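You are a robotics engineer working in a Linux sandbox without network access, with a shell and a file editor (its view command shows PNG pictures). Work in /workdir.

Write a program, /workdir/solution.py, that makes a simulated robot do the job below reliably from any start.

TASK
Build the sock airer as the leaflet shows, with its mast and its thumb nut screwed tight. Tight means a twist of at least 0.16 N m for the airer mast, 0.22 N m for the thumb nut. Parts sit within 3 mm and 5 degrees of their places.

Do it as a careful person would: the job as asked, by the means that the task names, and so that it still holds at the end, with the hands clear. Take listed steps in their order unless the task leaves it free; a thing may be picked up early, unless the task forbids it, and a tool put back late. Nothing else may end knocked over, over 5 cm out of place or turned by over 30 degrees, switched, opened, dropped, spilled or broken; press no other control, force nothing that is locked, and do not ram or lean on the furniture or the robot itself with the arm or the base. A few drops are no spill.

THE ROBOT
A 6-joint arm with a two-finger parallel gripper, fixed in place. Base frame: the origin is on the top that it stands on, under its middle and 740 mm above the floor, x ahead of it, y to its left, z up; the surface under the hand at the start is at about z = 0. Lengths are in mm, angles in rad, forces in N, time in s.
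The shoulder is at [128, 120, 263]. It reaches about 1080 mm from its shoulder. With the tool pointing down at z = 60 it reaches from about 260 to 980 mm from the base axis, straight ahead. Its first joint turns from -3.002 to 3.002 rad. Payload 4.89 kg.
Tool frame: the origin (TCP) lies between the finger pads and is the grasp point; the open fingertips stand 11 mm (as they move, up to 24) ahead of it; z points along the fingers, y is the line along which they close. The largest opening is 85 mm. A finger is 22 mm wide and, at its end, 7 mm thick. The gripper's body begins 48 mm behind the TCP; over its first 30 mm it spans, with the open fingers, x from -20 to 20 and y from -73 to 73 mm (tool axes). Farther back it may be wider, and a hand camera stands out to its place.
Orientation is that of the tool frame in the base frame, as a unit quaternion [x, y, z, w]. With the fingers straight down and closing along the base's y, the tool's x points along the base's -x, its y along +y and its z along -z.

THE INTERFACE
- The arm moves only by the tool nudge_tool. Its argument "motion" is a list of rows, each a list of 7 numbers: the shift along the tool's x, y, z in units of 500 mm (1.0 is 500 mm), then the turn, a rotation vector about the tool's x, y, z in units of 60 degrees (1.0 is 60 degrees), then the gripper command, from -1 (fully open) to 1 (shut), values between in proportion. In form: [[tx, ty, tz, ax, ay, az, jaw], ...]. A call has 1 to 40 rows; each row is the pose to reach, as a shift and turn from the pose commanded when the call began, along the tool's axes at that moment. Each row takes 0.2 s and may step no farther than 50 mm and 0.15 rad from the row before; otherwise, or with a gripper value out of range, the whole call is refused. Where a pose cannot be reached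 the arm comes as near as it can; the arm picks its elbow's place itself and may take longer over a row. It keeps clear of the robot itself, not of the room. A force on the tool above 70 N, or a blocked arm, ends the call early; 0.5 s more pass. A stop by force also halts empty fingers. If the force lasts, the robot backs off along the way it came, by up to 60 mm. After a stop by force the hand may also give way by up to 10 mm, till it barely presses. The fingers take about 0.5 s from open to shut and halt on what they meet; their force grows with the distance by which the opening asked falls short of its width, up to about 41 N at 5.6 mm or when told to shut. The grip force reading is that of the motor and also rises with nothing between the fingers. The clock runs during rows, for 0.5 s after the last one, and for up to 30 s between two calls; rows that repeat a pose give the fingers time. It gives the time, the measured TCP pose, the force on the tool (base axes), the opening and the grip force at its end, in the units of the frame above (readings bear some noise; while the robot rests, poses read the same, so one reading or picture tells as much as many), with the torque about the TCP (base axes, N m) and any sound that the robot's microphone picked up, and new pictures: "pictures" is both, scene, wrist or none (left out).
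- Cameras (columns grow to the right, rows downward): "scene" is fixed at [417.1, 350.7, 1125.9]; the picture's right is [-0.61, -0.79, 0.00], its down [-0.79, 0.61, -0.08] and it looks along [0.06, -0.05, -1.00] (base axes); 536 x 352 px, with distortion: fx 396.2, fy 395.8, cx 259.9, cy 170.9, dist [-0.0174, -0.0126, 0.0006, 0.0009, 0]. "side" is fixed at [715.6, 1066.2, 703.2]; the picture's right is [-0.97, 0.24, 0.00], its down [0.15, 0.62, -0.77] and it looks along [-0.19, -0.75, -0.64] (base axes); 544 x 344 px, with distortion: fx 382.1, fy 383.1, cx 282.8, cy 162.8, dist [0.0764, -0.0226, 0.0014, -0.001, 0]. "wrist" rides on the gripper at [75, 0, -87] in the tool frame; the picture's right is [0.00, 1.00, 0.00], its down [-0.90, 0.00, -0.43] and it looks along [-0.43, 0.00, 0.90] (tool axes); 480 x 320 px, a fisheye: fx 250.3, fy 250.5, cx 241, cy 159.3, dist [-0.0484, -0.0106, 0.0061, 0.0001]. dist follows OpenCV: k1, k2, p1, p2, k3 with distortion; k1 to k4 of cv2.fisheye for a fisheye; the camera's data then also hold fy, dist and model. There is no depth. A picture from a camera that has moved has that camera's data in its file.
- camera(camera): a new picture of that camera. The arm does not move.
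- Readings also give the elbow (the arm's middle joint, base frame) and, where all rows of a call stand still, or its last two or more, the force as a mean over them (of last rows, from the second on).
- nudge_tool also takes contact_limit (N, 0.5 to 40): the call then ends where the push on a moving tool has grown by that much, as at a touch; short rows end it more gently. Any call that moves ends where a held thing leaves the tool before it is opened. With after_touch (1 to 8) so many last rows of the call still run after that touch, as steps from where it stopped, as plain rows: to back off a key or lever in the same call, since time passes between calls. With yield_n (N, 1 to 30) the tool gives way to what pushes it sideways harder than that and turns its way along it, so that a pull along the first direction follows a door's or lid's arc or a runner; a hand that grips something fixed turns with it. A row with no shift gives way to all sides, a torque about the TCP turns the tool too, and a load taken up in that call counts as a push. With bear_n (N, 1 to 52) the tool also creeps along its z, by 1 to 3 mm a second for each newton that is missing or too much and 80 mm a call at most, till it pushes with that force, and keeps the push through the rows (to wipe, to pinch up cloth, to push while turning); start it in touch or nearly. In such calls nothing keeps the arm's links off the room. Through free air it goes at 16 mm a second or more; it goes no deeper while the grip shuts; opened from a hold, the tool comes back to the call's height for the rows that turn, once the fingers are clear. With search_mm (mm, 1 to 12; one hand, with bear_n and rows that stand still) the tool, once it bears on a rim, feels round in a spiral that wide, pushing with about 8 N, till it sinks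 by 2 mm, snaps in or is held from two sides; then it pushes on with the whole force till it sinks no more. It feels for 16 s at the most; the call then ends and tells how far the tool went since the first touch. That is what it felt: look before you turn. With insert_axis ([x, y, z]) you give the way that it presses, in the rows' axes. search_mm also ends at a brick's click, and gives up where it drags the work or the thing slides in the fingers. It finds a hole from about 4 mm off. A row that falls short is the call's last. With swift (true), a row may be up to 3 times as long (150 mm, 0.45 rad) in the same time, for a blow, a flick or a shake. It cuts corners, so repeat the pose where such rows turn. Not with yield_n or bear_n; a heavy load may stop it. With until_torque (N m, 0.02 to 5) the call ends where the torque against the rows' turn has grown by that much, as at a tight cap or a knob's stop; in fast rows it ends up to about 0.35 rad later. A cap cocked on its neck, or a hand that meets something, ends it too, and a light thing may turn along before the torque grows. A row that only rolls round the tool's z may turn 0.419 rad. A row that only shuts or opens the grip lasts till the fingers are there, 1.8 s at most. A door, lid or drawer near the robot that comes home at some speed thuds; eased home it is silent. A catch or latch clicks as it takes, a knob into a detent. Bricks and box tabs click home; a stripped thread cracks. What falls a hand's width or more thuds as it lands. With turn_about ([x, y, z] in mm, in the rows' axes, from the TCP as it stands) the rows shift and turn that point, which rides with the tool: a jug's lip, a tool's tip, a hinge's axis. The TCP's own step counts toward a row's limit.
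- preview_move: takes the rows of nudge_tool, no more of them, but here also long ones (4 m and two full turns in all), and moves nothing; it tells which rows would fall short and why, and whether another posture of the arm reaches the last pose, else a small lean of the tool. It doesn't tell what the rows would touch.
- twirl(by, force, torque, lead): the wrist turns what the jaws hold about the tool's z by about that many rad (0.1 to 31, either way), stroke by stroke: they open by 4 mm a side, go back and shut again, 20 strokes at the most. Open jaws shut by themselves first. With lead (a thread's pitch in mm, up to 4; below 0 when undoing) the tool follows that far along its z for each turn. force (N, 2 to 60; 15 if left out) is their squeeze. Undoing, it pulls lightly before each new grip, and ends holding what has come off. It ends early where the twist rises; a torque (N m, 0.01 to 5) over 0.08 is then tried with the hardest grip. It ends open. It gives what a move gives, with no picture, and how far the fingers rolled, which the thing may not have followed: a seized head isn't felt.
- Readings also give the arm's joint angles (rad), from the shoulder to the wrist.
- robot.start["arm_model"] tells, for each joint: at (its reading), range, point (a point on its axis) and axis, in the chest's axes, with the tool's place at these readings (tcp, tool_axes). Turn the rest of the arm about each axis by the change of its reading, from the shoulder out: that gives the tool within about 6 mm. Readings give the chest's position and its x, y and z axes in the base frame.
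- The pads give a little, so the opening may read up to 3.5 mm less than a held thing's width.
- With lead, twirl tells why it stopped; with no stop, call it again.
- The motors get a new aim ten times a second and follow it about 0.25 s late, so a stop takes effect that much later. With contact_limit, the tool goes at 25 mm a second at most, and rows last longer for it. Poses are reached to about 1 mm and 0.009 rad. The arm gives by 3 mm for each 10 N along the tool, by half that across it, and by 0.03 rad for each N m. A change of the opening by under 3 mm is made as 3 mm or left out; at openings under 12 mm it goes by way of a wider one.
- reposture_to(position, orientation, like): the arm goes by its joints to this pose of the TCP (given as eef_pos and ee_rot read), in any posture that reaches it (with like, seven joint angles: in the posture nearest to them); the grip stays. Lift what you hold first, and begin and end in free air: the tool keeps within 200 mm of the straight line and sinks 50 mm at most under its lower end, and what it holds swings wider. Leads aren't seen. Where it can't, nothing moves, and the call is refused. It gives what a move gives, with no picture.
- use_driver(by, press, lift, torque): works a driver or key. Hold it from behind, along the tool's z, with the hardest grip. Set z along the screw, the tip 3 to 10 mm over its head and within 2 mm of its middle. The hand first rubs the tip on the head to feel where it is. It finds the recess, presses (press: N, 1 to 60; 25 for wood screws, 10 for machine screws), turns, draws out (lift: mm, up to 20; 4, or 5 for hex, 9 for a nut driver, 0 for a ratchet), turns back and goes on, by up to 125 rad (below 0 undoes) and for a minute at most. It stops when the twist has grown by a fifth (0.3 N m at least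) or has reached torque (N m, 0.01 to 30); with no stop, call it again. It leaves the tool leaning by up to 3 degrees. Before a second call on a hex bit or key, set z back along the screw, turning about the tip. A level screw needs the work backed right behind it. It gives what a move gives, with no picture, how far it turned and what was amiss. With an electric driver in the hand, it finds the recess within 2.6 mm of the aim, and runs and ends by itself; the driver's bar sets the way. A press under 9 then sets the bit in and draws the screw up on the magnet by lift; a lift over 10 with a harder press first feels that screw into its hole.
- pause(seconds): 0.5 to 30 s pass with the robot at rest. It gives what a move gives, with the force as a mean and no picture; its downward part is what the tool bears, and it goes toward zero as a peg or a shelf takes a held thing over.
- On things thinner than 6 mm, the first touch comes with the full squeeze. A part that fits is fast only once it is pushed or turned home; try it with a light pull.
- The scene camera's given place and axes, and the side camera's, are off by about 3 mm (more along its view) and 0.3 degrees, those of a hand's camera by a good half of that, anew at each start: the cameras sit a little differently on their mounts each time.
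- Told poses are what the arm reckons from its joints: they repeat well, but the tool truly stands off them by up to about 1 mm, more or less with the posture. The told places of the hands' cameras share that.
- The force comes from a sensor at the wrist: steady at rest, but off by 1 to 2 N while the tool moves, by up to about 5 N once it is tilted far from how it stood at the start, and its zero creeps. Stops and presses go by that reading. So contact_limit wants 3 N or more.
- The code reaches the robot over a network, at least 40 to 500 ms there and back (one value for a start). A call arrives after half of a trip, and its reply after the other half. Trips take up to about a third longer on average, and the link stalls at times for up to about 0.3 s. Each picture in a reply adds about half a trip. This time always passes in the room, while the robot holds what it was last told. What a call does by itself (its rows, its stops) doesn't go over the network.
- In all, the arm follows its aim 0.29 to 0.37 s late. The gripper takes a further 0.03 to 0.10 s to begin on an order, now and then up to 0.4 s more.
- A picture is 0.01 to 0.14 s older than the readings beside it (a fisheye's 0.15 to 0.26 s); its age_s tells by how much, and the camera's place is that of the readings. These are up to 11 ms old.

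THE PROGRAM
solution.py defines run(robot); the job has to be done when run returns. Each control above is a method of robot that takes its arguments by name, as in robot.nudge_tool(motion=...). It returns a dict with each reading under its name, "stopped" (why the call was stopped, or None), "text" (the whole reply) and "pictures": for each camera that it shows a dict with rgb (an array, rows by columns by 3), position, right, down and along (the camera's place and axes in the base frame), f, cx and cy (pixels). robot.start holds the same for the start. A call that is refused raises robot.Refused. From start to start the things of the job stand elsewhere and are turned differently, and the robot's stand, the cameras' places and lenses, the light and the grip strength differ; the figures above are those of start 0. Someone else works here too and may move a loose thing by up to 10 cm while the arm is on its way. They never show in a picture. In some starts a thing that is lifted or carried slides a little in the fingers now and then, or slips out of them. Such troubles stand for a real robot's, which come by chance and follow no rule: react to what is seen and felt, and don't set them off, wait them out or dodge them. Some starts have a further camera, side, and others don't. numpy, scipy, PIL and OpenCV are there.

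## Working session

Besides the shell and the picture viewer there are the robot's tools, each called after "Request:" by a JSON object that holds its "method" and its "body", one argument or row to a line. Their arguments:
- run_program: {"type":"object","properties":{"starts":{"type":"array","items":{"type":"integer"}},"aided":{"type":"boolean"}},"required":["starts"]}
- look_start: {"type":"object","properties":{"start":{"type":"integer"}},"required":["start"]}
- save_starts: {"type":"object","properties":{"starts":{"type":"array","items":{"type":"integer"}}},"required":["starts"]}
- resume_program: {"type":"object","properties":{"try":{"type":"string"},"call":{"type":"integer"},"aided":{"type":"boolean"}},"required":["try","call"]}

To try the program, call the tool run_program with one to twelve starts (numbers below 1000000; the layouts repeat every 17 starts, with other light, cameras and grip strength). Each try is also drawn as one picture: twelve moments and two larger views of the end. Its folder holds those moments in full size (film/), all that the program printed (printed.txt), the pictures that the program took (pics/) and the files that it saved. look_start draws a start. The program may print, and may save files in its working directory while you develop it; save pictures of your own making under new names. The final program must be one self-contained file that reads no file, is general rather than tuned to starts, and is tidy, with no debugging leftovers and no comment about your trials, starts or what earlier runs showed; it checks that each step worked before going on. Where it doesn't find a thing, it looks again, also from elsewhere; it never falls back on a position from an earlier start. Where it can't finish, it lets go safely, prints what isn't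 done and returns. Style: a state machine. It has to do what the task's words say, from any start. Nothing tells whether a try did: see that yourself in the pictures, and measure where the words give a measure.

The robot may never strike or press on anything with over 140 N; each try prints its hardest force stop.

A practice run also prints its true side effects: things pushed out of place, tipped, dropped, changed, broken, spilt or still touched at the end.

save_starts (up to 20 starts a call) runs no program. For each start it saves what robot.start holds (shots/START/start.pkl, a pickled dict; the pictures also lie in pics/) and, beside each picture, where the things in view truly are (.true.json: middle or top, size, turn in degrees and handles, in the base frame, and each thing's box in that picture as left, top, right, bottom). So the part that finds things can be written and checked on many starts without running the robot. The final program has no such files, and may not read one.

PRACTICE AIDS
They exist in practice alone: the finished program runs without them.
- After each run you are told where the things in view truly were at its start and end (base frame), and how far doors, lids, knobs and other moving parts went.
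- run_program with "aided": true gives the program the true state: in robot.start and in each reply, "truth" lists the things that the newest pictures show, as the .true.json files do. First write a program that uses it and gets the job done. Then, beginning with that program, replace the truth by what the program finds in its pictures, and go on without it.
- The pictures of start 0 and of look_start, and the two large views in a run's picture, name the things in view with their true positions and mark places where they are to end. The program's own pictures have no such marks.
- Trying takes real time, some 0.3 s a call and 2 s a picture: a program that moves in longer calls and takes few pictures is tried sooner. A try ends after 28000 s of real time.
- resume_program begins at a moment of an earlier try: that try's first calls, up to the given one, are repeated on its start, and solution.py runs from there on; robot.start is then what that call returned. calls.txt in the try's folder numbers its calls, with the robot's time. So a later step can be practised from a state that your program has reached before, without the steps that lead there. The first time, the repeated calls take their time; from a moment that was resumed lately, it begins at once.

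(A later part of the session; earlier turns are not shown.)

```bash
cd /workdir; cat src/plan.py
```

```text
# ---------------------------------------------------------------- the room, and ways through it

SKY, HOVER, LIFT = 320.0, 80.0, 22.0
LINK_RADIUS, HOUSING, BLOCKED = 62.0, 28.0, 50.0
SLANTS = [UP] + [UP + slope * heading(yaw) for slope in (0.25, 0.6, 1.3) for yaw in YAWS[::3]]

TABLE = Solid((-2000, -2000, -50), (2000, 2000, 0), comfort=2)
STAND = [Solid((-120, -210, 0), (150, 120, 108), 8), drum(25, 0, 900, -85, -170)]
RACK = [Solid((-19, -72, -25), (101, 72, -14.5), comfort=4), Solid((-14, -67, -25), (13, 67, 17.5), comfort=3),
        Solid((80, -67, -25), (90, 67, 17.5), comfort=3)]
BOARD = [Solid((-105, -35, 0), (105, 35, BOARD_TOP), comfort=2), drum(5, 0, 30, -70), drum(5, 0, 30, 70)]
BACKDROP = [Solid((-2000, 335, 0), (2000, 400, 2000), comfort=20), Solid((385, 175, 0), (2000, 400, 195), comfort=20),
            Solid((-2000, 165, 0), (-385, 400, 195), comfort=20)]


def leaflet_solid(half_width):
    return Solid((-half_width, 0, -100), (half_width, 282, 0), comfort=20, pose=LEAFLET_FACE)


def columns(solids):
    return [np.array(column) for column in zip(*[(s.pose.p, s.pose.R, s.low, s.high, s.radius) for s in solids])]


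def distances(solid_columns, points):
    """How far each point is from each solid; negative inside."""
    p, R, low, high, radius = solid_columns
    local = (points - p[:, None]) @ R
    x, y, z = np.moveaxis(np.maximum(low[:, None] - local, local - high[:, None]), -1, 0)
    flat = np.hypot(np.maximum(x, 0), np.maximum(y, 0)) + np.minimum(np.maximum(x, y), 0) - radius[:, None]
    return np.hypot(np.maximum(flat, 0), np.maximum(z, 0)) + np.minimum(np.maximum(flat, z), 0)


@dataclass(eq=False)
class Part:
    """One part of the kit: where it was last seen, and whether it is built in."""
    kind: Kind
    pose: Pose = None
    fitted: bool = False
    pocket: int = None
    troubles: int = 0

    @property
    def middle(self):
        return self.pose(self.kind.middle)

    @property
    def upright(self):
        return self.pose.R[2, 2] > 0.7

    @property
    def solids(self):
        return [solid.placed(self.pose) for solid in self.kind.solids]

    def covers(self, point):
        """Whether a point lies over or under this part."""
        return distances(columns(self.solids), np.array([(point[0], point[1], self.middle[2])])).min() < 12


@dataclass
class Grasp:
    """The tool's pose in a part's frame, the width held, the opening to come in with, and how little it is liked.

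    A rough grasp only serves to lay the part down elsewhere.
    """
    pose: Pose
    width: float
    opening: float
    cost: float
    rough: bool = False

    @property
    def widths(self):
        """Between which openings the fingers hold the part."""
        return (5, self.opening - 4) if self.rough else (self.width - 4, self.width + 2)


class Space:
    """The solids that the robot has to keep clear of, with its fingers at an opening and a load in them."""

    def __init__(self, kinematics, solids, opening, load=np.zeros((0, 3))):
        self.kinematics, self.solids = kinematics, columns(solids)
        self.comfort = np.array([solid.comfort for solid in solids])
        self.balls = np.vstack([hand_balls(round(opening)), np.column_stack([load, np.zeros(len(load))])])

    def cost(self, tool, caution=1.0):
        """Zero for an easy pose well clear of things, BLOCKED or more at a touch, infinite out of reach."""
        q = self.kinematics.solve(tool)
        if q is None or q[0] < -1.86 or q[2] > 2.74:
            return math.inf
        strain = ramp(-q[2], -0.5, -0.25) + ramp(q[2], 2.55, 2.74) + ramp(abs(q[5]), 2.7, 3.0)
        joints = np.array([*self.kinematics.chain(q)[1][1:], tool.p])
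        housings = [joint + HOUSING * unit(joint - after) for joint, after in zip(joints[1:], joints[2:])]
        links = np.vstack([*np.linspace(joints[:3], joints[1:4], 5)[1:], housings])
        near = distances(self.solids, tool([(0, 0, -80)]))[:, 0] < 270
        gaps = distances(self.solids, links).min(1) - LINK_RADIUS
        hand = distances([column[near] for column in self.solids], tool(self.balls[:, :3])) - self.balls[:, 3]
        gaps[near] = np.minimum(gaps[near], hand.min(1))
        return float(strain + np.clip(caution * self.comfort / np.maximum(gaps, 1e-3) - 1, 0, BLOCKED).sum())

    def line_cost(self, start, end, caution=1.0):
        """The worst cost on a straight line, its start left out."""
        count = math.ceil(start.gap(end)[0] / 30 + 1e-6)
        return max(self.cost(start.toward(end, (i + 1) / count), caution) for i in range(count))

    def way_up(self, pose, height):
        """The clearest straight way from a pose up to a height: its cost and its end."""
        if pose.p[2] >= height:
            return 0.0, pose
        best = math.inf, pose
        for rank, way in enumerate(SLANTS):
            if best[0] <= 0.1 * rank:
                break
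            end = pose.shifted(way * (height - pose.p[2]))
            best = min(best, (0.1 * rank + self.line_cost(pose, end, 2), end), key=lambda option: option[0])
        return best

    def swing(self, start, end):
        """Poses from one to another as the joints would take them, on an even slope."""
        first, last = self.kinematics.solve(start), self.kinematics.solve(end)
        if first is None or last is None:
            return [start.toward(end, t) for t in np.linspace(0, 1, 9)[1:]]
        count = math.ceil(max(start.gap(end)[0] / 45, np.abs(last - first).max() / 0.3, 1))
        return [self.kinematics.chain(first + t * (last - first))[0].at_height(start.toward(end, t).p[2])
                for t in np.arange(1, count) / count] + [end]

    def route(self, start, goal):
        """The clearest of the ways that rise, swing across and come down; None if all are blocked."""
        best = math.inf, None
        for rank, height in enumerate((0, 170, 250, SKY)):
            if best[0] <= 0.2 * rank:
                break
            (up, first), (down, last) = self.way_up(start, height), self.way_up(goal, height)
            across = self.swing(first, last)
            over = max(self.cost(pose, 3) for pose in across)
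            if max(down, over) < BLOCKED:
                best = min(best, (0.2 * rank + up + over + down, [first, *across, goal]), key=lambda option: option[0])
        return best[1]


def backed(tool, distance):
    return tool.shifted(-distance * tool.R[:, 2])


def leant_grasp(yaw, lean, width, tip, top):
    """A grasp across an upright axis, with the fingers' lowest corner at the height tip."""
    R = pointing_down(yaw, lean)
    end = tip + FINGER_HALF_WIDTH * abs(math.sin(lean))
    rise = min(top - end, 20) / 2
    return Pose((end + rise) * UP - (finger_reach(width) - rise / math.cos(lean)) * R[:, 2], R)


def mast_grasps():
    """Grasps across the tube of the lying mast, leant toward its top so that it can be stood up."""
    for along, lean, roll, depth, flip, gap in itertools.product(
            (75, 62, 90, 105), (20, 10, 30, 40, 0, -10, -20), (0, -15, 15, -30, 30), (11, 14, 17), (0, 1), (18, 10)):
        R = turn(math.radians(roll) * UP) @ axes(-EX - math.tan(math.radians(lean)) * UP, (2 * flip - 1) * UP)
        cost = abs(along - 75) / 30 + abs(lean - 20) / 25 + abs(roll) / 15 + (depth - 11) / 15 + 2 * flip
        yield Grasp(Pose(along * UP - depth * R[:, 2], R), MAST.width, MAST.width + gap, cost + 0.8 * (gap < 18))


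def tang_grasps(leans):
    """Slanting pinches of an arm's tang, which can roll it from its back to its side, or from there onto its clips."""
    for side, lean, flip in itertools.product((-1, 1), np.radians(leans), (-1, 1)):
        z = -side * math.cos(lean) * EY - math.sin(lean) * UP
        across = math.cos(lean) * UP - side * math.sin(lean) * EY
        corner = np.array((0, -3 * side, TANG - 1 - 7 * math.tan(lean % (math.pi / 2))))
        end = corner - math.copysign(FINGER_HALF_WIDTH, lean) * across
        yield Grasp(Pose(end - finger_reach(12) * z, axes(z, -flip * across)), 12, 26, 5 + (flip < 0), True)


def arm_holds():
    """Where a fallen arm can be pinched: how far along, from which side, how near to the bar's axis, and a cost."""
    for along, roll, tip in itertools.product((20.5, 55, 85, 102), np.arange(-180, 180, 22.5), (-5, -2.5)):
        yield along, roll, tip, tip / 3
    for along, roll, tip in itertools.product((0, 40, 70, 100), (157.5, 180, -157.5), (11, 21)):
        if along or tip < 20:
            yield along, roll, tip, tip / 10


def arm_grasps():
    """Grasps across the bar from above; for a fallen arm, also from all round its bar, its clips and its tang."""
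    for lean, tip in itertools.product((0, 8, -8, 16, -16, 24), (10, 19.5)):
        pose = leant_grasp(math.pi, math.radians(lean), ARM.width, tip, ARM.height).shifted(25 * EX)
        yield Grasp(pose, ARM.width, 26, abs(lean) / 3 + 1.5 * (tip > 10))
    for (along, roll, tip, cost), lean, side, opening in itertools.product(
            arm_holds(), range(-60, 31, 15), (-1, 1), (26, 20)):
        misses_clips = not 45 < abs(roll) < 157 or along < 30 or (abs(lean) >= 30 and along < 100)
        if misses_clips:
            pose = leant_grasp(bearing(side * EX), math.radians(lean), ARM.width, tip, tip + 11)
            rolled = Pose((along - side * lean / 7, 0, BAR_MIDDLE[2]), turn(math.radians(roll) * EX))
            cost += 3 + abs(lean) / 15 + 3 * (roll % 90 > 0) + (opening < 26)
            yield Grasp(rolled @ pose, 13.5, opening, cost, True)
    yield from tang_grasps((45, 40, 20, 0, -20, -45))


def round_grasps(kind):
    """Grasps across a round part from all sides, flatter ones for the disc, and from all round for those that tip."""
    leans = (0, 8, -8, 15, -15) if kind is DISC else (0, 10, -10, 20, -20, 30, -30, 40, -40)
    for (rank, tip), lean, yaw, gap in itertools.product(enumerate(kind.tips), leans, YAWS, (20, 10)):
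        pose = leant_grasp(yaw, math.radians(lean), kind.width, tip, kind.height)
        yield Grasp(pose, kind.width, kind.width + gap, abs(lean) / 15 + 0.4 * rank + 0.6 * (gap < 20))
    for lean, yaw in itertools.product((30, -30, 45, -45) if kind is DISC else (), YAWS):
        pose = leant_grasp(yaw, math.radians(lean), kind.width, kind.tips[0], kind.height)
        yield Grasp(pose.shifted(-math.copysign(7, lean) * heading(yaw)), kind.width, 70, abs(lean) / 10, True)
    for lean, side, yaw in itertools.product((45, 90, 135, 180) if kind in TIPPING else (), (-1, 1), YAWS):
        R = pointing_down(yaw, side * math.radians(lean))
        past = 3 if lean % 90 else 8
        yield Grasp(Pose(kind.height / 2 * UP - (finger_reach(kind.width) - past) * R[:, 2], R),
                    kind.width, kind.width + 16, 3)


@lru_cache
def grasps(kind):
    """The ways to take a part, the best liked first."""
    found = mast_grasps() if kind is MAST else arm_grasps() if kind is ARM else round_grasps(kind)
    return sorted(found, key=lambda grasp: grasp.cost)


class Room:
    """What is known of the table: the kit's parts, and the things that stand round them."""

    def __init__(self, kinematics):
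        self.kinematics = kinematics
        self.parts = [Part(kind) for kind in (FOOT, DISH, MAST, CROWN, *[ARM] * POCKETS, DISC, NUT)]
        self.foot, self.crown = self.of_kind(FOOT)[0], self.of_kind(CROWN)[0]
        self.foot.fitted = True
        self.frame, self.backdrop, self.fixtures, self.plates = None, [], [], []

    def furnish(self, racks, views):
        """Lays out the table from its two racks of arms, and from some views of it."""
        berths = [rack @ Pose(y * EY) for rack in racks for y in RACK_ROW]
        for arm, berth in zip(self.of_kind(ARM), berths):
            arm.pose = berth
        middle = np.mean([rack(BAR_MIDDLE) for rack in racks], 0)
        self.frame = Pose(middle, axes(UP, -sum(rack.R[:, 1] for rack in racks))).at_height(0)
        self.backdrop = [solid.placed(self.frame) for solid in BACKDROP]
        self.fixtures = [solid.placed(rack) for rack in racks for solid in RACK]
        self.plates = [RACK[0].placed(rack) for rack in racks]
        boards = [(score, pose, view) for view in views for score, pose in spot_board(view, self.frame.R)
                  if self.frame.inv()(pose.p)[1] < -90]
        if boards:
            _, pose, view = max(boards, key=lambda spot: spot[0])
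            pose = fit_shape(view, BOARD_FACE, pose, (20, 20, 0, 0, 0, 0.02)).pose
            self.fixtures += [solid.placed(pose) for solid in BOARD]
            self.plates.append(BOARD[0].placed(pose))
        leaflets = [(score, pose, view) for view in views for score, pose in spot_leaflet(view, self.frame.R)
                    if score > 0.75 and np.linalg.norm(self.frame.inv()(pose.p) - 100 * EY) < 150]
        if leaflets:
            _, pose, view = max(leaflets, key=lambda spot: spot[0])
            pose = fit_shape(view, LEAFLET, pose, (20, 10, 0, 0, 0, 0.08), NEAR).pose
            self.backdrop.append(leaflet_solid(215).placed(pose))
        else:
            self.backdrop.append(leaflet_solid(280).placed(self.frame @ Pose(80 * EY)))

    def from_plates(self, place):
        """How far a place lies beside the nearest flat plate, the board or a rack's base; negative over one."""
        plates = [replace(solid, low=(*solid.low[:2], -99), high=(*solid.high[:2], 99)) for solid in self.plates]
        return distances(columns(plates), place[None]).min()

    def tiers(self, kind):
        """The heights to look for a part at: on the table, and on the wheel once that has its arms."""
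        return [0.0] + [SEAT[DISC]] * (kind in (DISC, NUT) and not self.open_pockets())

    def rested(self, part):
        """The pose of a part that was spotted, raised if it lies on a plate."""
        on_plate = part.kind is not ARM and part.middle[2] < 100 and self.from_plates(part.middle) < 0
        return part.pose.shifted(BOARD_TOP * UP * on_plate)

    def levels(self, place, radius):
        """The heights that a round part can stand flat at, in a place."""
        gap = self.from_plates(place * (1, 1, 0))
        return [0.0] * int(gap > radius - 12) + [BOARD_TOP] * int(gap < 10 or len(self.plates) < 3)

    def can_bear(self, point):
        """Whether a part can lie at a point: on the wheel, or on the table and not in what stands there for good."""
        if point[2] > 150:
            return math.hypot(*(point - self.foot.pose.p)[:2]) < 150
        x, y, _ = self.frame.inv()(point)
        return abs(x) < 620 and y > -430 and distances(columns(STAND + self.backdrop), point[None]).min() > 0

    def of_kind(self, kind):
        return [part for part in self.parts if part.kind is kind]

    def others(self, part):
        return [other for other in self.parts if other is not part and other.pose is not None]

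    def build_in(self, part, pose):
        part.pose, part.fitted = pose, True
        if part.kind is ARM:
            part.pocket = min(range(POCKETS), key=lambda index: self.pocket(index).gap(pose)[0])

    def move_airer(self, place):
        shift = (place - self.foot.pose.p) * (1, 1, 0)
        for part in self.parts:
            if part.fitted:
                part.pose = part.pose.shifted(shift)

    def move_crown(self, pose):
        self.crown.pose = pose
        for arm in self.of_kind(ARM):
            if arm.fitted:
                arm.pose = self.pocket(arm.pocket)

    def pocket(self, index):
        """An arm's pose in one of the crown's pockets."""
        return self.crown.pose @ Pose(R=turn(pocket_angle(index) * UP)) @ Pose((POCKET_RADIUS, 0, CROWN.height - TANG))

    def open_pockets(self):
        return sorted(set(range(POCKETS)) - {arm.pocket for arm in self.of_kind(ARM) if arm.fitted})

    def pocket_seats(self):
        """The open pockets with their costs: first one that balances the crown, then one near the wrist's stop."""
        free, blind = self.open_pockets(), self.kinematics.swivel(self.crown.pose.p) + math.pi
        return [(2 * ((index + POCKETS // 2) % POCKETS in free)
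                 + abs(wrap(bearing(self.pocket(index).R[:, 0]) - blind)) / 2, self.pocket(index)) for index in free]

    def clear_places(self, part):
        """The three clearest stretches of the table that are within easy reach, each with a cost."""
        x, y = np.meshgrid(np.arange(-400, 401, 20), np.arange(-340, -59, 20))
        places = self.frame(np.column_stack([x.ravel(), y.ravel(), np.full(x.size, 10)]))
        solids = STAND + self.backdrop + self.fixtures + [drum(150, 0, 300).placed(self.foot.pose)]
        clear = distances(columns(solids + [s for other in self.others(part) for s in other.solids]), places).min(0)
        x, y, _ = (places - self.kinematics.origin).T
        cost = np.maximum(abs(np.hypot(x, y) - 560) - 150, 0) / 40 + 5 * np.maximum(-1.15 - np.arctan2(y, x), 0)
        cost += np.maximum(150 - clear, 0) / 40 + np.maximum(80 - clear, 0)
        for _ in range(3):
            best = np.argmin(cost)
            yield cost[best], places[best] * (1, 1, 0)
            cost[np.linalg.norm(places - places[best], axis=1) < 100] = math.inf

    def rests(self, part, place):
        """Poses for a part at a place on the table.

        Those that it cannot be fitted from cost more, and more again where it is hard to turn further from them.
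        """
        ways = [heading(bearing(place - self.kinematics.origin) + yaw) for yaw in YAWS[::6]]
        frames, space = [Pose(place, turn(yaw * UP)) for yaw in YAWS], self.space(26, part)
        if part.kind is MAST:
            return [(0, lying_mast(place - 80 * way, way)) for way in ways[1::2]]
        if part.kind is ARM:
            lying = [(cost, frame @ posture, lean) for frame in frames[::2]
                     for cost, posture, lean in ((10, ON_SIDES[0], 40), (10, ON_SIDES[1], 40), (20, ON_BACK, -45))]
            return [(0, frame @ ON_CLIPS) for frame in frames] + [
                (cost + min(space.cost(backed(pose @ pinch.pose, 10), 2) for pinch in tang_grasps([lean])), pose)
                for cost, pose, lean in lying]
        if part.kind in TIPPING and not part.upright:
            rims = [(8 + space.cost(backed(Pose(place, pointing_down(bearing(-way), -math.pi / 4)), 60), 2),
                     Pose(place, axes(UP, way)) @ on_its_rim(part.kind)) for way in ways]
            return [(0, frame) for frame in frames] + [(16, frame @ upside_down(part.kind)) for frame in frames] + [
                (cost, rim @ Pose(R=turn(roll * UP))) for cost, rim in rims for roll in YAWS]
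        return [(0, frame) for frame in frames]

    def resting_places(self, part):
        """Poses to lay a part down in, each with a cost."""
        places = list(self.clear_places(part))
        return [(cost + remote - places[0][0], pose)
                for remote, place in places for cost, pose in self.rests(part, place)]

    def cost_under_arms(self, part):
        """What it would cost to take a part once all arms are in."""
        wheel = [solid.placed(self.pocket(index)) for index in range(POCKETS) for solid in ARM.solids]
        room = copy.copy(self)
        room.fixtures = self.fixtures + wheel
        return room.best_grasp(part, self.resting_places(part), Pose(R=pointing_down(0)))[0]

    def space(self, opening, spare=None, load=None):
        """The space for the hand, but for the spare part; load is that part's pose in the hand, if it is held."""
        solids = [TABLE, *STAND, *self.backdrop, *self.fixtures]
        solids += [solid for part in self.others(spare) for solid in part.solids]
        return Space(self.kinematics, solids, opening, *([load(spare.kind.points)] if load else []))

    def best_seat(self, part, grasp, seats, limit=math.inf):
        """The cost and the pose of the seat, out of several, that a grasp reaches best; None if all cost too much."""
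        space, best = self.space(grasp.opening, part), (limit, None)
        for cost, seat in sorted(seats, key=lambda option: option[0]):
            if cost >= best[0]:
                break
            tool = seat @ grasp.pose
            cost += abs(tool.R[2, 1])
            for pose, caution in ((tool, 0.2), (backed(tool, 40), 1), (tool.shifted(HOVER * UP), 2)):
                cost += space.cost(pose, caution) if cost < best[0] else 0
            best = min(best, (cost, seat), key=lambda option: option[0])
        return best

    def best_grasp(self, part, seats, near, shunned=(), rough=False):
        """The grasp that takes a part most easily and can bring it to one of its seats, with its cost.

        Of equal grasps it takes the one nearest to the axes `near`, and it avoids those like the shunned ones.
        """
        shut, spaces, best = self.space(part.kind.width, part), {}, (BLOCKED, None)
        for grasp in grasps(part.kind):
            if grasp.cost >= best[0]:
                break
            tool = part.pose @ grasp.pose
            if tool.R[2, 2] > -0.4 or grasp.rough > rough:
                continue
            if grasp.opening not in spaces:
                spaces[grasp.opening] = self.space(grasp.opening, part)
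            space = spaces[grasp.opening]
            costs = [lambda: 0.1 * tool.gap(near)[1] + 3 * sum(grasp.pose.gap(old.pose)[1] < 0.3 for old in shunned),
                     lambda: 3 * max(-tool.R[2, 0] - 0.4, 0) + space.cost(tool) + shut.cost(tool),
                     lambda: shut.cost(tool.shifted(LIFT * UP)) + space.line_cost(tool, backed(tool, HOVER)),
                     lambda: space.way_up(backed(tool, HOVER), 280)[0],
                     lambda: self.best_seat(part, grasp, seats, best[0] - total + 1e-6)[0]]
            total = grasp.cost
            for cost in costs:
                total += cost() if total < best[0] else 0
            best = min(best, (total, grasp), key=lambda option: option[0])
        return best
```

```bash
cd /workdir; cat src/parts.py
```

```text
# ---------------------------------------------------------------- the kit

@dataclass
class Solid:
    """A box in a frame, widened by a radius round its z, and the room that the robot likes to leave it."""
    low: tuple
    high: tuple
    radius: float = 0.0
    comfort: float = 10.0
    pose: Pose = Pose()

    def placed(self, pose):
        return replace(self, pose=pose @ self.pose)


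def drum(radius, low, high, x=0.0, y=0.0):
    return Solid((x, y, low), (x, y, high), radius)


def rectangle(x0, x1, width, angle=0.0):
    corners = ((x0, -width / 2), (x1, -width / 2), (x1, width / 2), (x0, width / 2))
    return [(turn(angle * UP) @ (x, y, 0))[:2] for x, y in corners]


class Kind:
    """A part of the kit. Its origin is the middle of the face that it is fitted by, its z the way up then."""

    def __init__(self, name, shape, width=0.0, tips=(), solids=None):
        self.name, self.shape, self.colour = name, shape, shape.colours[0]
        self.width, self.tips = width, tips
        self.solids = solids or [drum(*size) for size in shape.drums]
        self.points = thinned(shape.edges[:, 0], 7)
        self.middle = self.points.mean(0)
        self.radius = np.hypot(*shape.edges[:, 0, :2].T).max()
        self.height = shape.edges[:, 0, 2].max()
        self.top = max(solid.high[2] for solid in self.solids)


POCKETS, POCKET_RADIUS, TANG, CLIP_DROP = 6, 19.0, 18.0, 9.0


def pocket_angle(index):
    return 2 * math.pi * index / POCKETS


@lru_cache
def crown_shape(open_pockets=tuple(range(POCKETS))):
    shape = Shape().cylinder(58, 0, 24, "red", CREASE).cylinder(10.8, 0, 24, "red", HOLE)
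    for index in open_pockets:
        shape.prism(rectangle(POCKET_RADIUS - 6.5, POCKET_RADIUS + 6.5, 9, pocket_angle(index)), 0, 24, "red", HOLE)
    return shape


def arm_shape(tang=((-6, 0), (6, 0), (6, TANG)), end=111.5, row=(0.0,)):
    """What shows of an arm or a row of them, from the tang's outline and the end of the bar, which runs along x."""
    shape, outline = Shape(1.5), [*tang, (end, TANG), (end, 31.5), (-6, 31.5)]
    for y in row:
        shape.prism(outline, -4, 4, "blue", pitch=len(row), frame=Pose(y * EY, turn(math.pi / 2 * EX)))
    return shape


FOOT = Kind("foot", Shape().cylinder(151, 0, 11.5, "grey", CREASE), solids=[drum(76, 0, 14), drum(16, 0, 50)])
DISH = Kind("dish", Shape().cylinder(132.5, 0, 12, "white").cylinder(122.3, 0, 12, "white", HOLE)
            .cylinder(33.4, 0, 21.5, "white", HOLE), 41, (6, 9), [drum(66, 0, 12), drum(21, 0, 22)])
MAST = Kind("mast", Shape().cylinder(40, 0, 6, "black").cylinder(27.5, 6, 40, "black").cylinder(18, 40, 130, "metal")
            .cylinder(26, 130, 135, "metal").cylinder(10, 135, 179, "metal").cylinder(8, 179, 193, "metal"), 18)
CROWN = Kind("crown", crown_shape(), 58, (4, 10, 13))
ARM = Kind("arm", arm_shape(), 8, solids=[Solid((-6, -4, -9), (112, 4, 32))])
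DISC = Kind("disc", Shape().cylinder(54.7, 0, 8, "yellow", CREASE).cylinder(11.2, 0, 8, "yellow", HOLE), 54, (2, 3.5))
NUT = Kind("nut", Shape().cylinder(34, 0, 20.6, "black"), 34, (4, 7, 10), [drum(17, 0, 25)])
BAR_MIDDLE = np.array([53, 0, 24.75])
ON_CLIPS = Pose((-53, 0, CLIP_DROP))
ON_SIDES = [Pose(4 * UP, turn(side * math.pi / 2 * EX)) @ Pose(-BAR_MIDDLE) for side in (-1, 1)]
ON_BACK = Pose((-53, 0, ARM.height), turn(math.pi * EX))
ARM.points = np.vstack([ARM.points, [(x, 0, -CLIP_DROP) for x in (40, 70, 100)]])

TIPPING = (CROWN, NUT)
SEAT = {DISH: 14.0, MAST: 36.0, CROWN: 171.0, ARM: 177.0, DISC: 209.5, NUT: 217.5}
STUD_TOP, MAST_TOP, PITCH = 50.0, 230.0, 1.5
RACK_SEAT, RACK_TOP, RACK_ROW, BOARD_TOP = 22.5, 40.0, (-42.0, 0.0, 42.0), 8.0
BAR, RACK_BARS = (arm_shape([(-7.5, TANG - 1.5), (20, TANG)], row=row) for row in ([0.0], RACK_ROW))
TANG_END = arm_shape(end=25)
BOARD_FACE = Shape().prism(rectangle(-105, 105, 70), 0, BOARD_TOP, "wood", pitch=4)
LEAFLET_FACE = Pose((0, 0, 0), turn(math.radians(70) * EX))
LEAFLET = Shape().prism([(-210, 0), (210, 0), (210, 282), (-210, 282)], -1, 0, "white", pitch=8, frame=LEAFLET_FACE)


# ---------------------------------------------------------------- finding things in a picture

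class Ground:
    """A picture redrawn on a level plane, in squares along the axes of a frame on that plane."""

    def __init__(self, view, height, R=np.eye(3)):
        camera = view.camera
        reach = min(900.0, 1.7 * camera.p[2])
        middle = camera.p + camera.R[:, 2] * min(camera.p[2], reach / 2)
        self.view, self.step = view, reach / 260
        self.frame = Pose((middle[0], middle[1], height), R)
        x, y = np.meshgrid(*[np.arange(-260, 261) * self.step] * 2)
        self.points = self.frame(np.stack([x, y, 0 * x], -1))
        self.uv = view.project(self.points)
        self.seen = view.sample(view.usable, self.uv)

    def colour(self, name):
        return self.view.sample(self.view.colours[name], self.uv) * self.seen

    def share(self, name, size, inside):
        """How much of a colour lies in a patch round each square; hidden squares count half."""
        count = math.ceil(size / self.step)
        patch = inside(*np.meshgrid(*[np.arange(-count, count + 1) * self.step] * 2)).astype(np.float32)
        return cv2.filter2D(self.colour(name), -1, patch) / cv2.filter2D(0.5 + 0.5 * self.seen, -1, patch)

    def ring(self, name, inner, outer):
        return self.share(name, outer, lambda x, y: (np.hypot(x, y) >= inner) & (np.hypot(x, y) <= outer))

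    def peaks(self, score, least, apart):
        tops = (score == ndimage.maximum_filter(score, int(apart / self.step) | 1)) & (score > least)
        return sorted(zip(score[tops], self.points[tops]), key=lambda peak: -peak[0])[:8]


def upside_down(kind):
    """A round part's pose on its head, in a frame on the table under its middle."""
    return Pose(kind.top * UP, turn(math.pi * EX))


def on_its_rim(kind):
    """A round part's pose with its top along x, in a frame on the table under its middle."""
    return Pose((-kind.height / 2, 0, kind.radius), turn(math.pi / 2 * EY))


def spot_round(view, kind, level):
    """Places at a level where a round part may lie, as scores and poses."""
    ground, r = Ground(view, level + kind.height / 2), kind.radius
    hollow = 0.4 * r if kind in (DISH, FOOT, DISC) else 0
    body, beyond = ground.ring(kind.colour, hollow, 0.8 * r), ground.ring(kind.colour, r + 6, r + 16)
    score = body * (1 - beyond) * (0.8 if level else ramp(ground.ring("ground", r + 6, r + 16), 0.1, 0.8))
    rims = [Pose(R=turn(yaw * UP)) @ on_its_rim(kind) for yaw in YAWS[:12:2] if kind in TIPPING]
    return [(score - 0.02 * (posture in rims), Pose(p).at_height(level) @ posture)
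            for score, p in ground.peaks(score, 0.25, r) for posture in [Pose(), *rims]]


def lying_mast(socket, way, dip=0.053):
    """The mast's pose when it lies on its flange and its collar."""
    return Pose(socket, axes(unit(way * (1, 1, 0)) - dip * UP, UP)).at_height(20)


def spot_mast(view):
    """Places where the mast may lie: a black socket with a bright tube running from it."""
    ground, spots = Ground(view, 17), []
    ways = np.array([heading(angle) for angle in np.radians(np.arange(0, 360, 2))])
    sideways = np.cross(UP, ways)[:, None]
    for black, p in ground.peaks(ground.ring("black", 0, 13) * (1 - ground.ring("black", 30, 40)), 0.4, 30):
        tube = p + ways[:, None] * np.arange(28, 150, 4)[:, None]
        flanks = np.concatenate([tube + 24 * sideways, tube - 24 * sideways], 1)
        score = black * view.share("metal", tube) * (1 - view.share("metal", flanks))
        way = ways[np.argmax(ndimage.gaussian_filter1d(score, 1, mode="wrap"))]
        spots.append((score.max(), lying_mast(p - 20 * way, way)))
    return [spot for spot in spots if spot[0] > 0.25]


def long_axis(points):
    """The middle, the direction and the length of a long cloud of points."""
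    way = np.linalg.svd(points - points.mean(0), full_matrices=False)[2][0]
    along = points @ way
    return points.mean(0) + way * ((along.max() + along.min()) / 2 - along.mean()), way, np.ptp(along)


def spot_arm(view):
    """Places where an arm may be, each as if it stood in a rack. Which end bears the tang is left open."""
    ground, spots = Ground(view, RACK_SEAT + 27), []
    labels, count = ndimage.label(ground.colour("blue") > 0.4)
    for index in np.flatnonzero(np.bincount(labels.ravel())[1:] * ground.step ** 2 > 350) + 1:
        points = ground.points[labels == index]
        middle, way, length = long_axis(points)
        if 70 < length < 150 and len(points) * ground.step ** 2 < 24 * length:
            spots.append((1 - abs(length - 118) / 60, Pose(middle, axes(UP, way)) @ Pose((-53, 0, -27))))
    return spots


def find_racks(views, robot_place):
    """The poses of the middle arms of the two racks. A rack holds three arms abreast, their tangs toward the robot."""
    def offsets(pose):
        local = pose.inv()(middles) - BAR_MIDDLE
        return [off[(abs(off) < (20, 13, 9)).all(1)] for off in (local - y * EY for y in RACK_ROW)]

    spots, racks = [pose for view in views for _, pose in spot_arm(view)], []
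    middles = np.array([pose(BAR_MIDDLE) for pose in spots])
    for pose in sorted(spots, key=lambda pose: sorted(map(len, offsets(pose))), reverse=True):
        if all(map(len, offsets(pose))) and all(math.dist(pose(BAR_MIDDLE), rack(BAR_MIDDLE)) > 130 for rack in racks):
            racks.append(pose @ Pose(np.median(np.vstack(offsets(pose)), 0)))
    away = sum(rack(BAR_MIDDLE) - robot_place for rack in racks[:2])
    end_for_end = Pose((106, 0, 0), turn(math.pi * UP))
    return [fit_rack(views, rack if rack.R[:, 0] @ away > 0 else rack @ end_for_end) for rack in racks[:2]]


def fit_rack(views, guess):
    """Measures the arms in a rack, in the hand camera's views that show them well."""
    about, slack = Pose(guess(BAR_MIDDLE)), (8, 8, 0, 0, 0, 0.04)
    clear = [view for view in views if view.tool and view.shows(guess(RACK_BARS.edges[:, 0])) > 0.5
             and fit_jointly([view], RACK_BARS, guess, slack, NEAR[1:], about).good()]
    return fit_jointly(clear, RACK_BARS, guess, slack, NEAR[1:], about).pose if clear else guess


def spot_board(view, R):
    """Places where the flat wooden board may lie, square to the given axes."""
    ground = Ground(view, 8, R)
    body = ground.share("wood", 100, lambda x, y: (abs(x) < 98) & (abs(y) < 33))
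    border = ground.share("table", 115, lambda x, y: (abs(y) < 50) & ((abs(x) > 103) | (abs(y) > 38)))
    return [(score, Pose(p, R).at_height(0)) for score, p in ground.peaks(body * border, 0.3, 100)]


def spot_leaflet(view, R):
    """Places where the leaflet's front edge may stand, square to the given axes."""
    ground = Ground(view, 0, R)
    body = ground.share("white", 210, lambda x, y: (abs(x) < 205) & (y > 4) & (y < 20))
    front = ground.share("table", 210, lambda x, y: (abs(x) < 205) & (y < -4) & (y > -20))
    ends = ground.share("white", 250, lambda x, y: (abs(x) > 215) & (y > -5) & (y < 15))
    return [(score, Pose(p, R)) for score, p in ground.peaks(body * front * (1 - ends), 0.25, 150)]


def spot(view, kind, level):
    return spot_mast(view) if kind is MAST else spot_arm(view) if kind is ARM else spot_round(view, kind, level)


def mast_can_lie(pose, levels):
    """Whether the mast is borne at its flange and further up, and sinks in nowhere."""
    flange, *upper = [[pose(along * UP)[2] - radius - level for level in levels(pose(along * UP), 4)]
                      for along, radius in ((3, 20), (80, 9), (120, 9), (132, 13))]
    borne = all(min(map(abs, gaps)) < 4 for gaps in (flange, sum(upper, [])))
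    return borne and all(max(gaps) > -2 for gaps in (flange, *upper))


def fit_lying_mast(view, guess, levels):
    """Measures the mast where it lies: most likely on the table, or with its collar or its flange up on a plate."""
    free = fit_shape(view, MAST.shape, guess, (2.5, 20, 20, 0.15, 0.06, 0), about=guess @ Pose(80 * UP))
    rests = [lying_mast(free.pose.p, free.pose.R[:, 2], dip).shifted(level * UP)
             for level, dip in ((0, 0.05), (0, 0), (BOARD_TOP, 0.105), (BOARD_TOP, 0.05))]
    fits = [fit_shape(view, MAST.shape, rest, (0.1, 8, 12, 0.05, 0.008, 0), NEAR, rest)
            for rest in rests if mast_can_lie(rest, levels)]
    return max([*fits, free], key=lambda fit: fit.count * (0.7 if fit is free else 1 - fit.pose.p[2] / 200))


def blue_clouds(views, place):
    """The two largest clouds of points round a place that three views show in blue."""
    steps = np.arange(-140, 141, 2.5)
    grid = np.stack(np.meshgrid(place[0] + steps, place[1] + steps, np.arange(1.5, 250, 3)), -1)
    votes = sum(view.sample(view.usable * view.colours["blue"], view.project(grid)) > 0.3 for view in views)
    blue = votes >= min(3, len(views))
    labels = ndimage.label(ndimage.binary_dilation(blue, iterations=4))[0] * blue
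    sizes = np.bincount(labels[blue], minlength=1)
    return [grid[labels == index] for index in np.argsort(-sizes)[:2] if sizes[index] > 100]


def fit_arm_along(views, middle, way, last):
    """The best fit of an arm whose bar lies on a line. One that hides its tang stands and points as it last did."""
    def merit(fit):
        return fit.share * fit.count * (60 + fit.pose.R[:, 0] @ last.R[:, 0] + 3 * fit.pose.R[2, 2])

    frames = [Pose(middle, axes(end * way, UP) @ turn(roll * UP) @ axes(EX, UP))
              for end in (-1, 1) for roll in YAWS[::3]]
    fits = [fit_jointly(views, ARM.shape, frame @ Pose(-BAR_MIDDLE), (8, 4, 4, 0.15, 0.08, 0.08), NEAR, frame)
            for frame in frames]
    return max(fits, key=merit)


def fit_fallen_arm(views, last):
    """Measures an arm in any posture near its last pose."""
    fit = Fit(last, 0.0, 0)
    for cloud in blue_clouds(views, last(BAR_MIDDLE)) if len(views) > 1 else ():
        middle, way, length = long_axis(cloud)
        telling = [view for view in views if view.shows(cloud) > 0.4]
        if 70 < length < 160 and len(telling) > 1:
            rough = fit_arm_along(telling, middle, way, last).pose
            fit = best_fit([fit, fit_arm_along(telling, rough(BAR_MIDDLE), rough.R[:, 0], last)])
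    for level, posture in itertools.product((0, BOARD_TOP, RACK_TOP), (ON_CLIPS, ON_BACK, *ON_SIDES)):
        rest = Pose(fit.pose(BAR_MIDDLE), axes(UP, fit.pose.R[:, 0])).at_height(level) @ posture
        ends = BAR_MIDDLE + np.outer((-58, 58), EX)
        if np.linalg.norm(rest(ends) - fit.pose(ends), axis=1).max() < 4 and rest.gap(fit.pose)[1] < 0.55:
            return replace(fit, pose=rest)
    return fit


def fit_loose_arm(view, guess):
    """Measures an arm whose posture is known."""
    racked = guess.R[2, 2] > 0.99 and abs(guess.p[2] - RACK_SEAT) < 3
    return fit_shape(view, BAR if racked else ARM.shape, guess, (8, 8, 0, 0, 0, 0.05), about=Pose(guess(BAR_MIDDLE)))


def fit_standing(view, kind, guess, levels):
    """Measures a round part that stands or leans; levels(place, radius) gives the heights that it can stand flat at."""
    shape = crown_shape(()) if kind is CROWN else kind.shape
    fit = fit_shape(view, shape, guess, (20, 20, 5, 0.06, 0.06, 0), about=guess @ Pose(kind.middle))
    level = min(levels(fit.pose.p, kind.radius), key=lambda level: abs(level - fit.pose.p[2]), default=math.inf)
    if abs(fit.pose.p[2] - level) < 7.5 and fit.pose.R[2, 2] > math.cos(0.1):
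        flat = Pose(fit.pose.p, axes(UP, fit.pose.R[:, 0])).at_height(level)
        fit = fit_shape(view, shape, flat, (4, 4, 0.3, 0, 0, 0), NEAR)
    if kind is CROWN:
        turned = [fit.pose @ Pose(R=turn(yaw * UP)) for yaw in np.radians(np.arange(-24, 30, 12))]
        return best_fit([fit_shape(view, kind.shape, pose, (1, 1, 0, 0, 0, 0.2), FINE, pose) for pose in turned])
    return fit


def shows_holes(view, pose, holes, face):
    """Whether a ring of points on a part is much darker than another; each is a radius, a height and a turn."""
    rings = [[radius * heading(pocket_angle(i + phase)) + height * UP for i in range(POCKETS)]
             for radius, height, phase in (holes, face)]
    dark, light = (np.median(view.sample(view.rgb, view.project(pose(ring))).sum(1)) for ring in rings)
    return dark + 6 < 0.38 * light


def fit_round(view, kind, guess, levels):
    """Measures a round part. The crown's pockets and the nut's hole tell which way up these stand."""
    if abs(guess.R[2, 2]) < 0.7:
        shape = crown_shape(()) if kind is CROWN else kind.shape
        return fit_shape(view, shape, guess, (15, 15, 1, 0, 0, 0.25), about=Pose(guess(kind.middle)))
    standing = guess if guess.R[2, 2] > 0 else guess @ upside_down(kind).inv()
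    fit = fit_standing(view, kind, standing, levels)
    pockets = [(POCKET_RADIUS, CROWN.height, phase) for phase in (0, 0.5)]
    if kind not in TIPPING or kind is CROWN and shows_holes(view, fit.pose, *pockets):
        return fit
    on_head = Pose(fit.pose.p).at_height(standing.p[2]) @ upside_down(kind)
    turned = fit_shape(view, kind.shape, on_head, (6, 6, 0.2, 0, 0, 0), NEAR)
    return turned if kind is CROWN or shows_holes(view, turned.pose, (2, 0, 0), (10, 0, 0)) else fit


def fit_loose(view, kind, guess, levels):
    """Measures a part that lies about, near a guessed pose."""
    if kind is MAST:
        return fit_lying_mast(view, guess, levels)
    return fit_loose_arm(view, guess) if kind is ARM else fit_round(view, kind, guess, levels)


def fit_held(view, kind, guess):
    """Measures a part in the fingers, where it may have slid, or swung round the line that they close along."""
    if kind is ARM:
        return fit_held_arm(view, guess)
    up = guess.R[:, 2] if kind is not MAST else np.cross(guess.R[:, 2], view.tool.R[:, 1])
    about = Pose(view.tool((0, 0, 15)), axes(up, np.cross(view.tool.R[:, 1], up)))
    yaw = 0.05 if kind is CROWN else 0.004
    firm = fit_shape(view, kind.shape, guess, (1, 0.5, 0.3, 0.004, 0.004, yaw), FINE, about)
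    slid = best_fit([fit_shape(view, kind.shape, guess.shifted(-drop * UP), (3, 0.5, 3, 0.004, 0.04, yaw), NEAR, about)
                     for drop in ((0,) if firm.good(0.8) else (0, 8, 16))])
    distance, angle = slid.pose.gap(guess)
    least = firm.count * (0.9 if distance > 3 or angle > 0.06 else 1.1)
    return slid if slid.share > firm.share + 0.02 and slid.count > least else firm


def fit_held_arm(view, guess):
    """Measures an arm in the fingers. It shows as a blue strip, whose ends tell how it has swung."""
    def swung(shift, angle):
        return guess @ Pose(shift * EX, turn(angle * EY))

    ends = np.array([(-5.6, 0, 0.4), (111.1, 0, 31.1)])
    tip, far = view.project(guess(ends))
    line = tip + np.arange(-0.1, 1.3, 0.002)[:, None] * (far - tip)
    tint, black = (view.sample(view.colours[name], line) for name in ("bluish", "black"))
    deep, pale = (line[ndimage.binary_opening(mask, np.ones(9)), 1] for mask in (tint > 0.5, tint * (1 - black) > 0.1))
    if not len(deep) or not len(pale):
        return Fit(guess, 0.0, 0)
    shift, angle = least_squares(lambda x: view.project(swung(*x)(ends))[:, 1] - (deep[0], pale[-1]), (0, 0),
                                 x_scale=(1, 0.02)).x
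    pose = swung(shift, angle if angle > 0.06 and pale[-1] < view.last_row else 0)
    return fit_shape(view, TANG_END, pose, (1.5, 1, 0, 0, 0, 0), FINE, pose)


def fit_seated(view, kind, guess, play=3.0):
    """Measures a part on the airer, where it may stand off its axis by some play."""
    shape, about = (BAR, guess @ Pose(TANG * UP)) if kind is ARM else (kind.shape, guess)
    tilt = {ARM: 0.06, CROWN: 0.03}.get(kind, 0.005 * play)
    return fit_shape(view, shape, guess, (play, play, 4, tilt, tilt, 0.1 * (kind in (CROWN, ARM))), NEAR, about)
```

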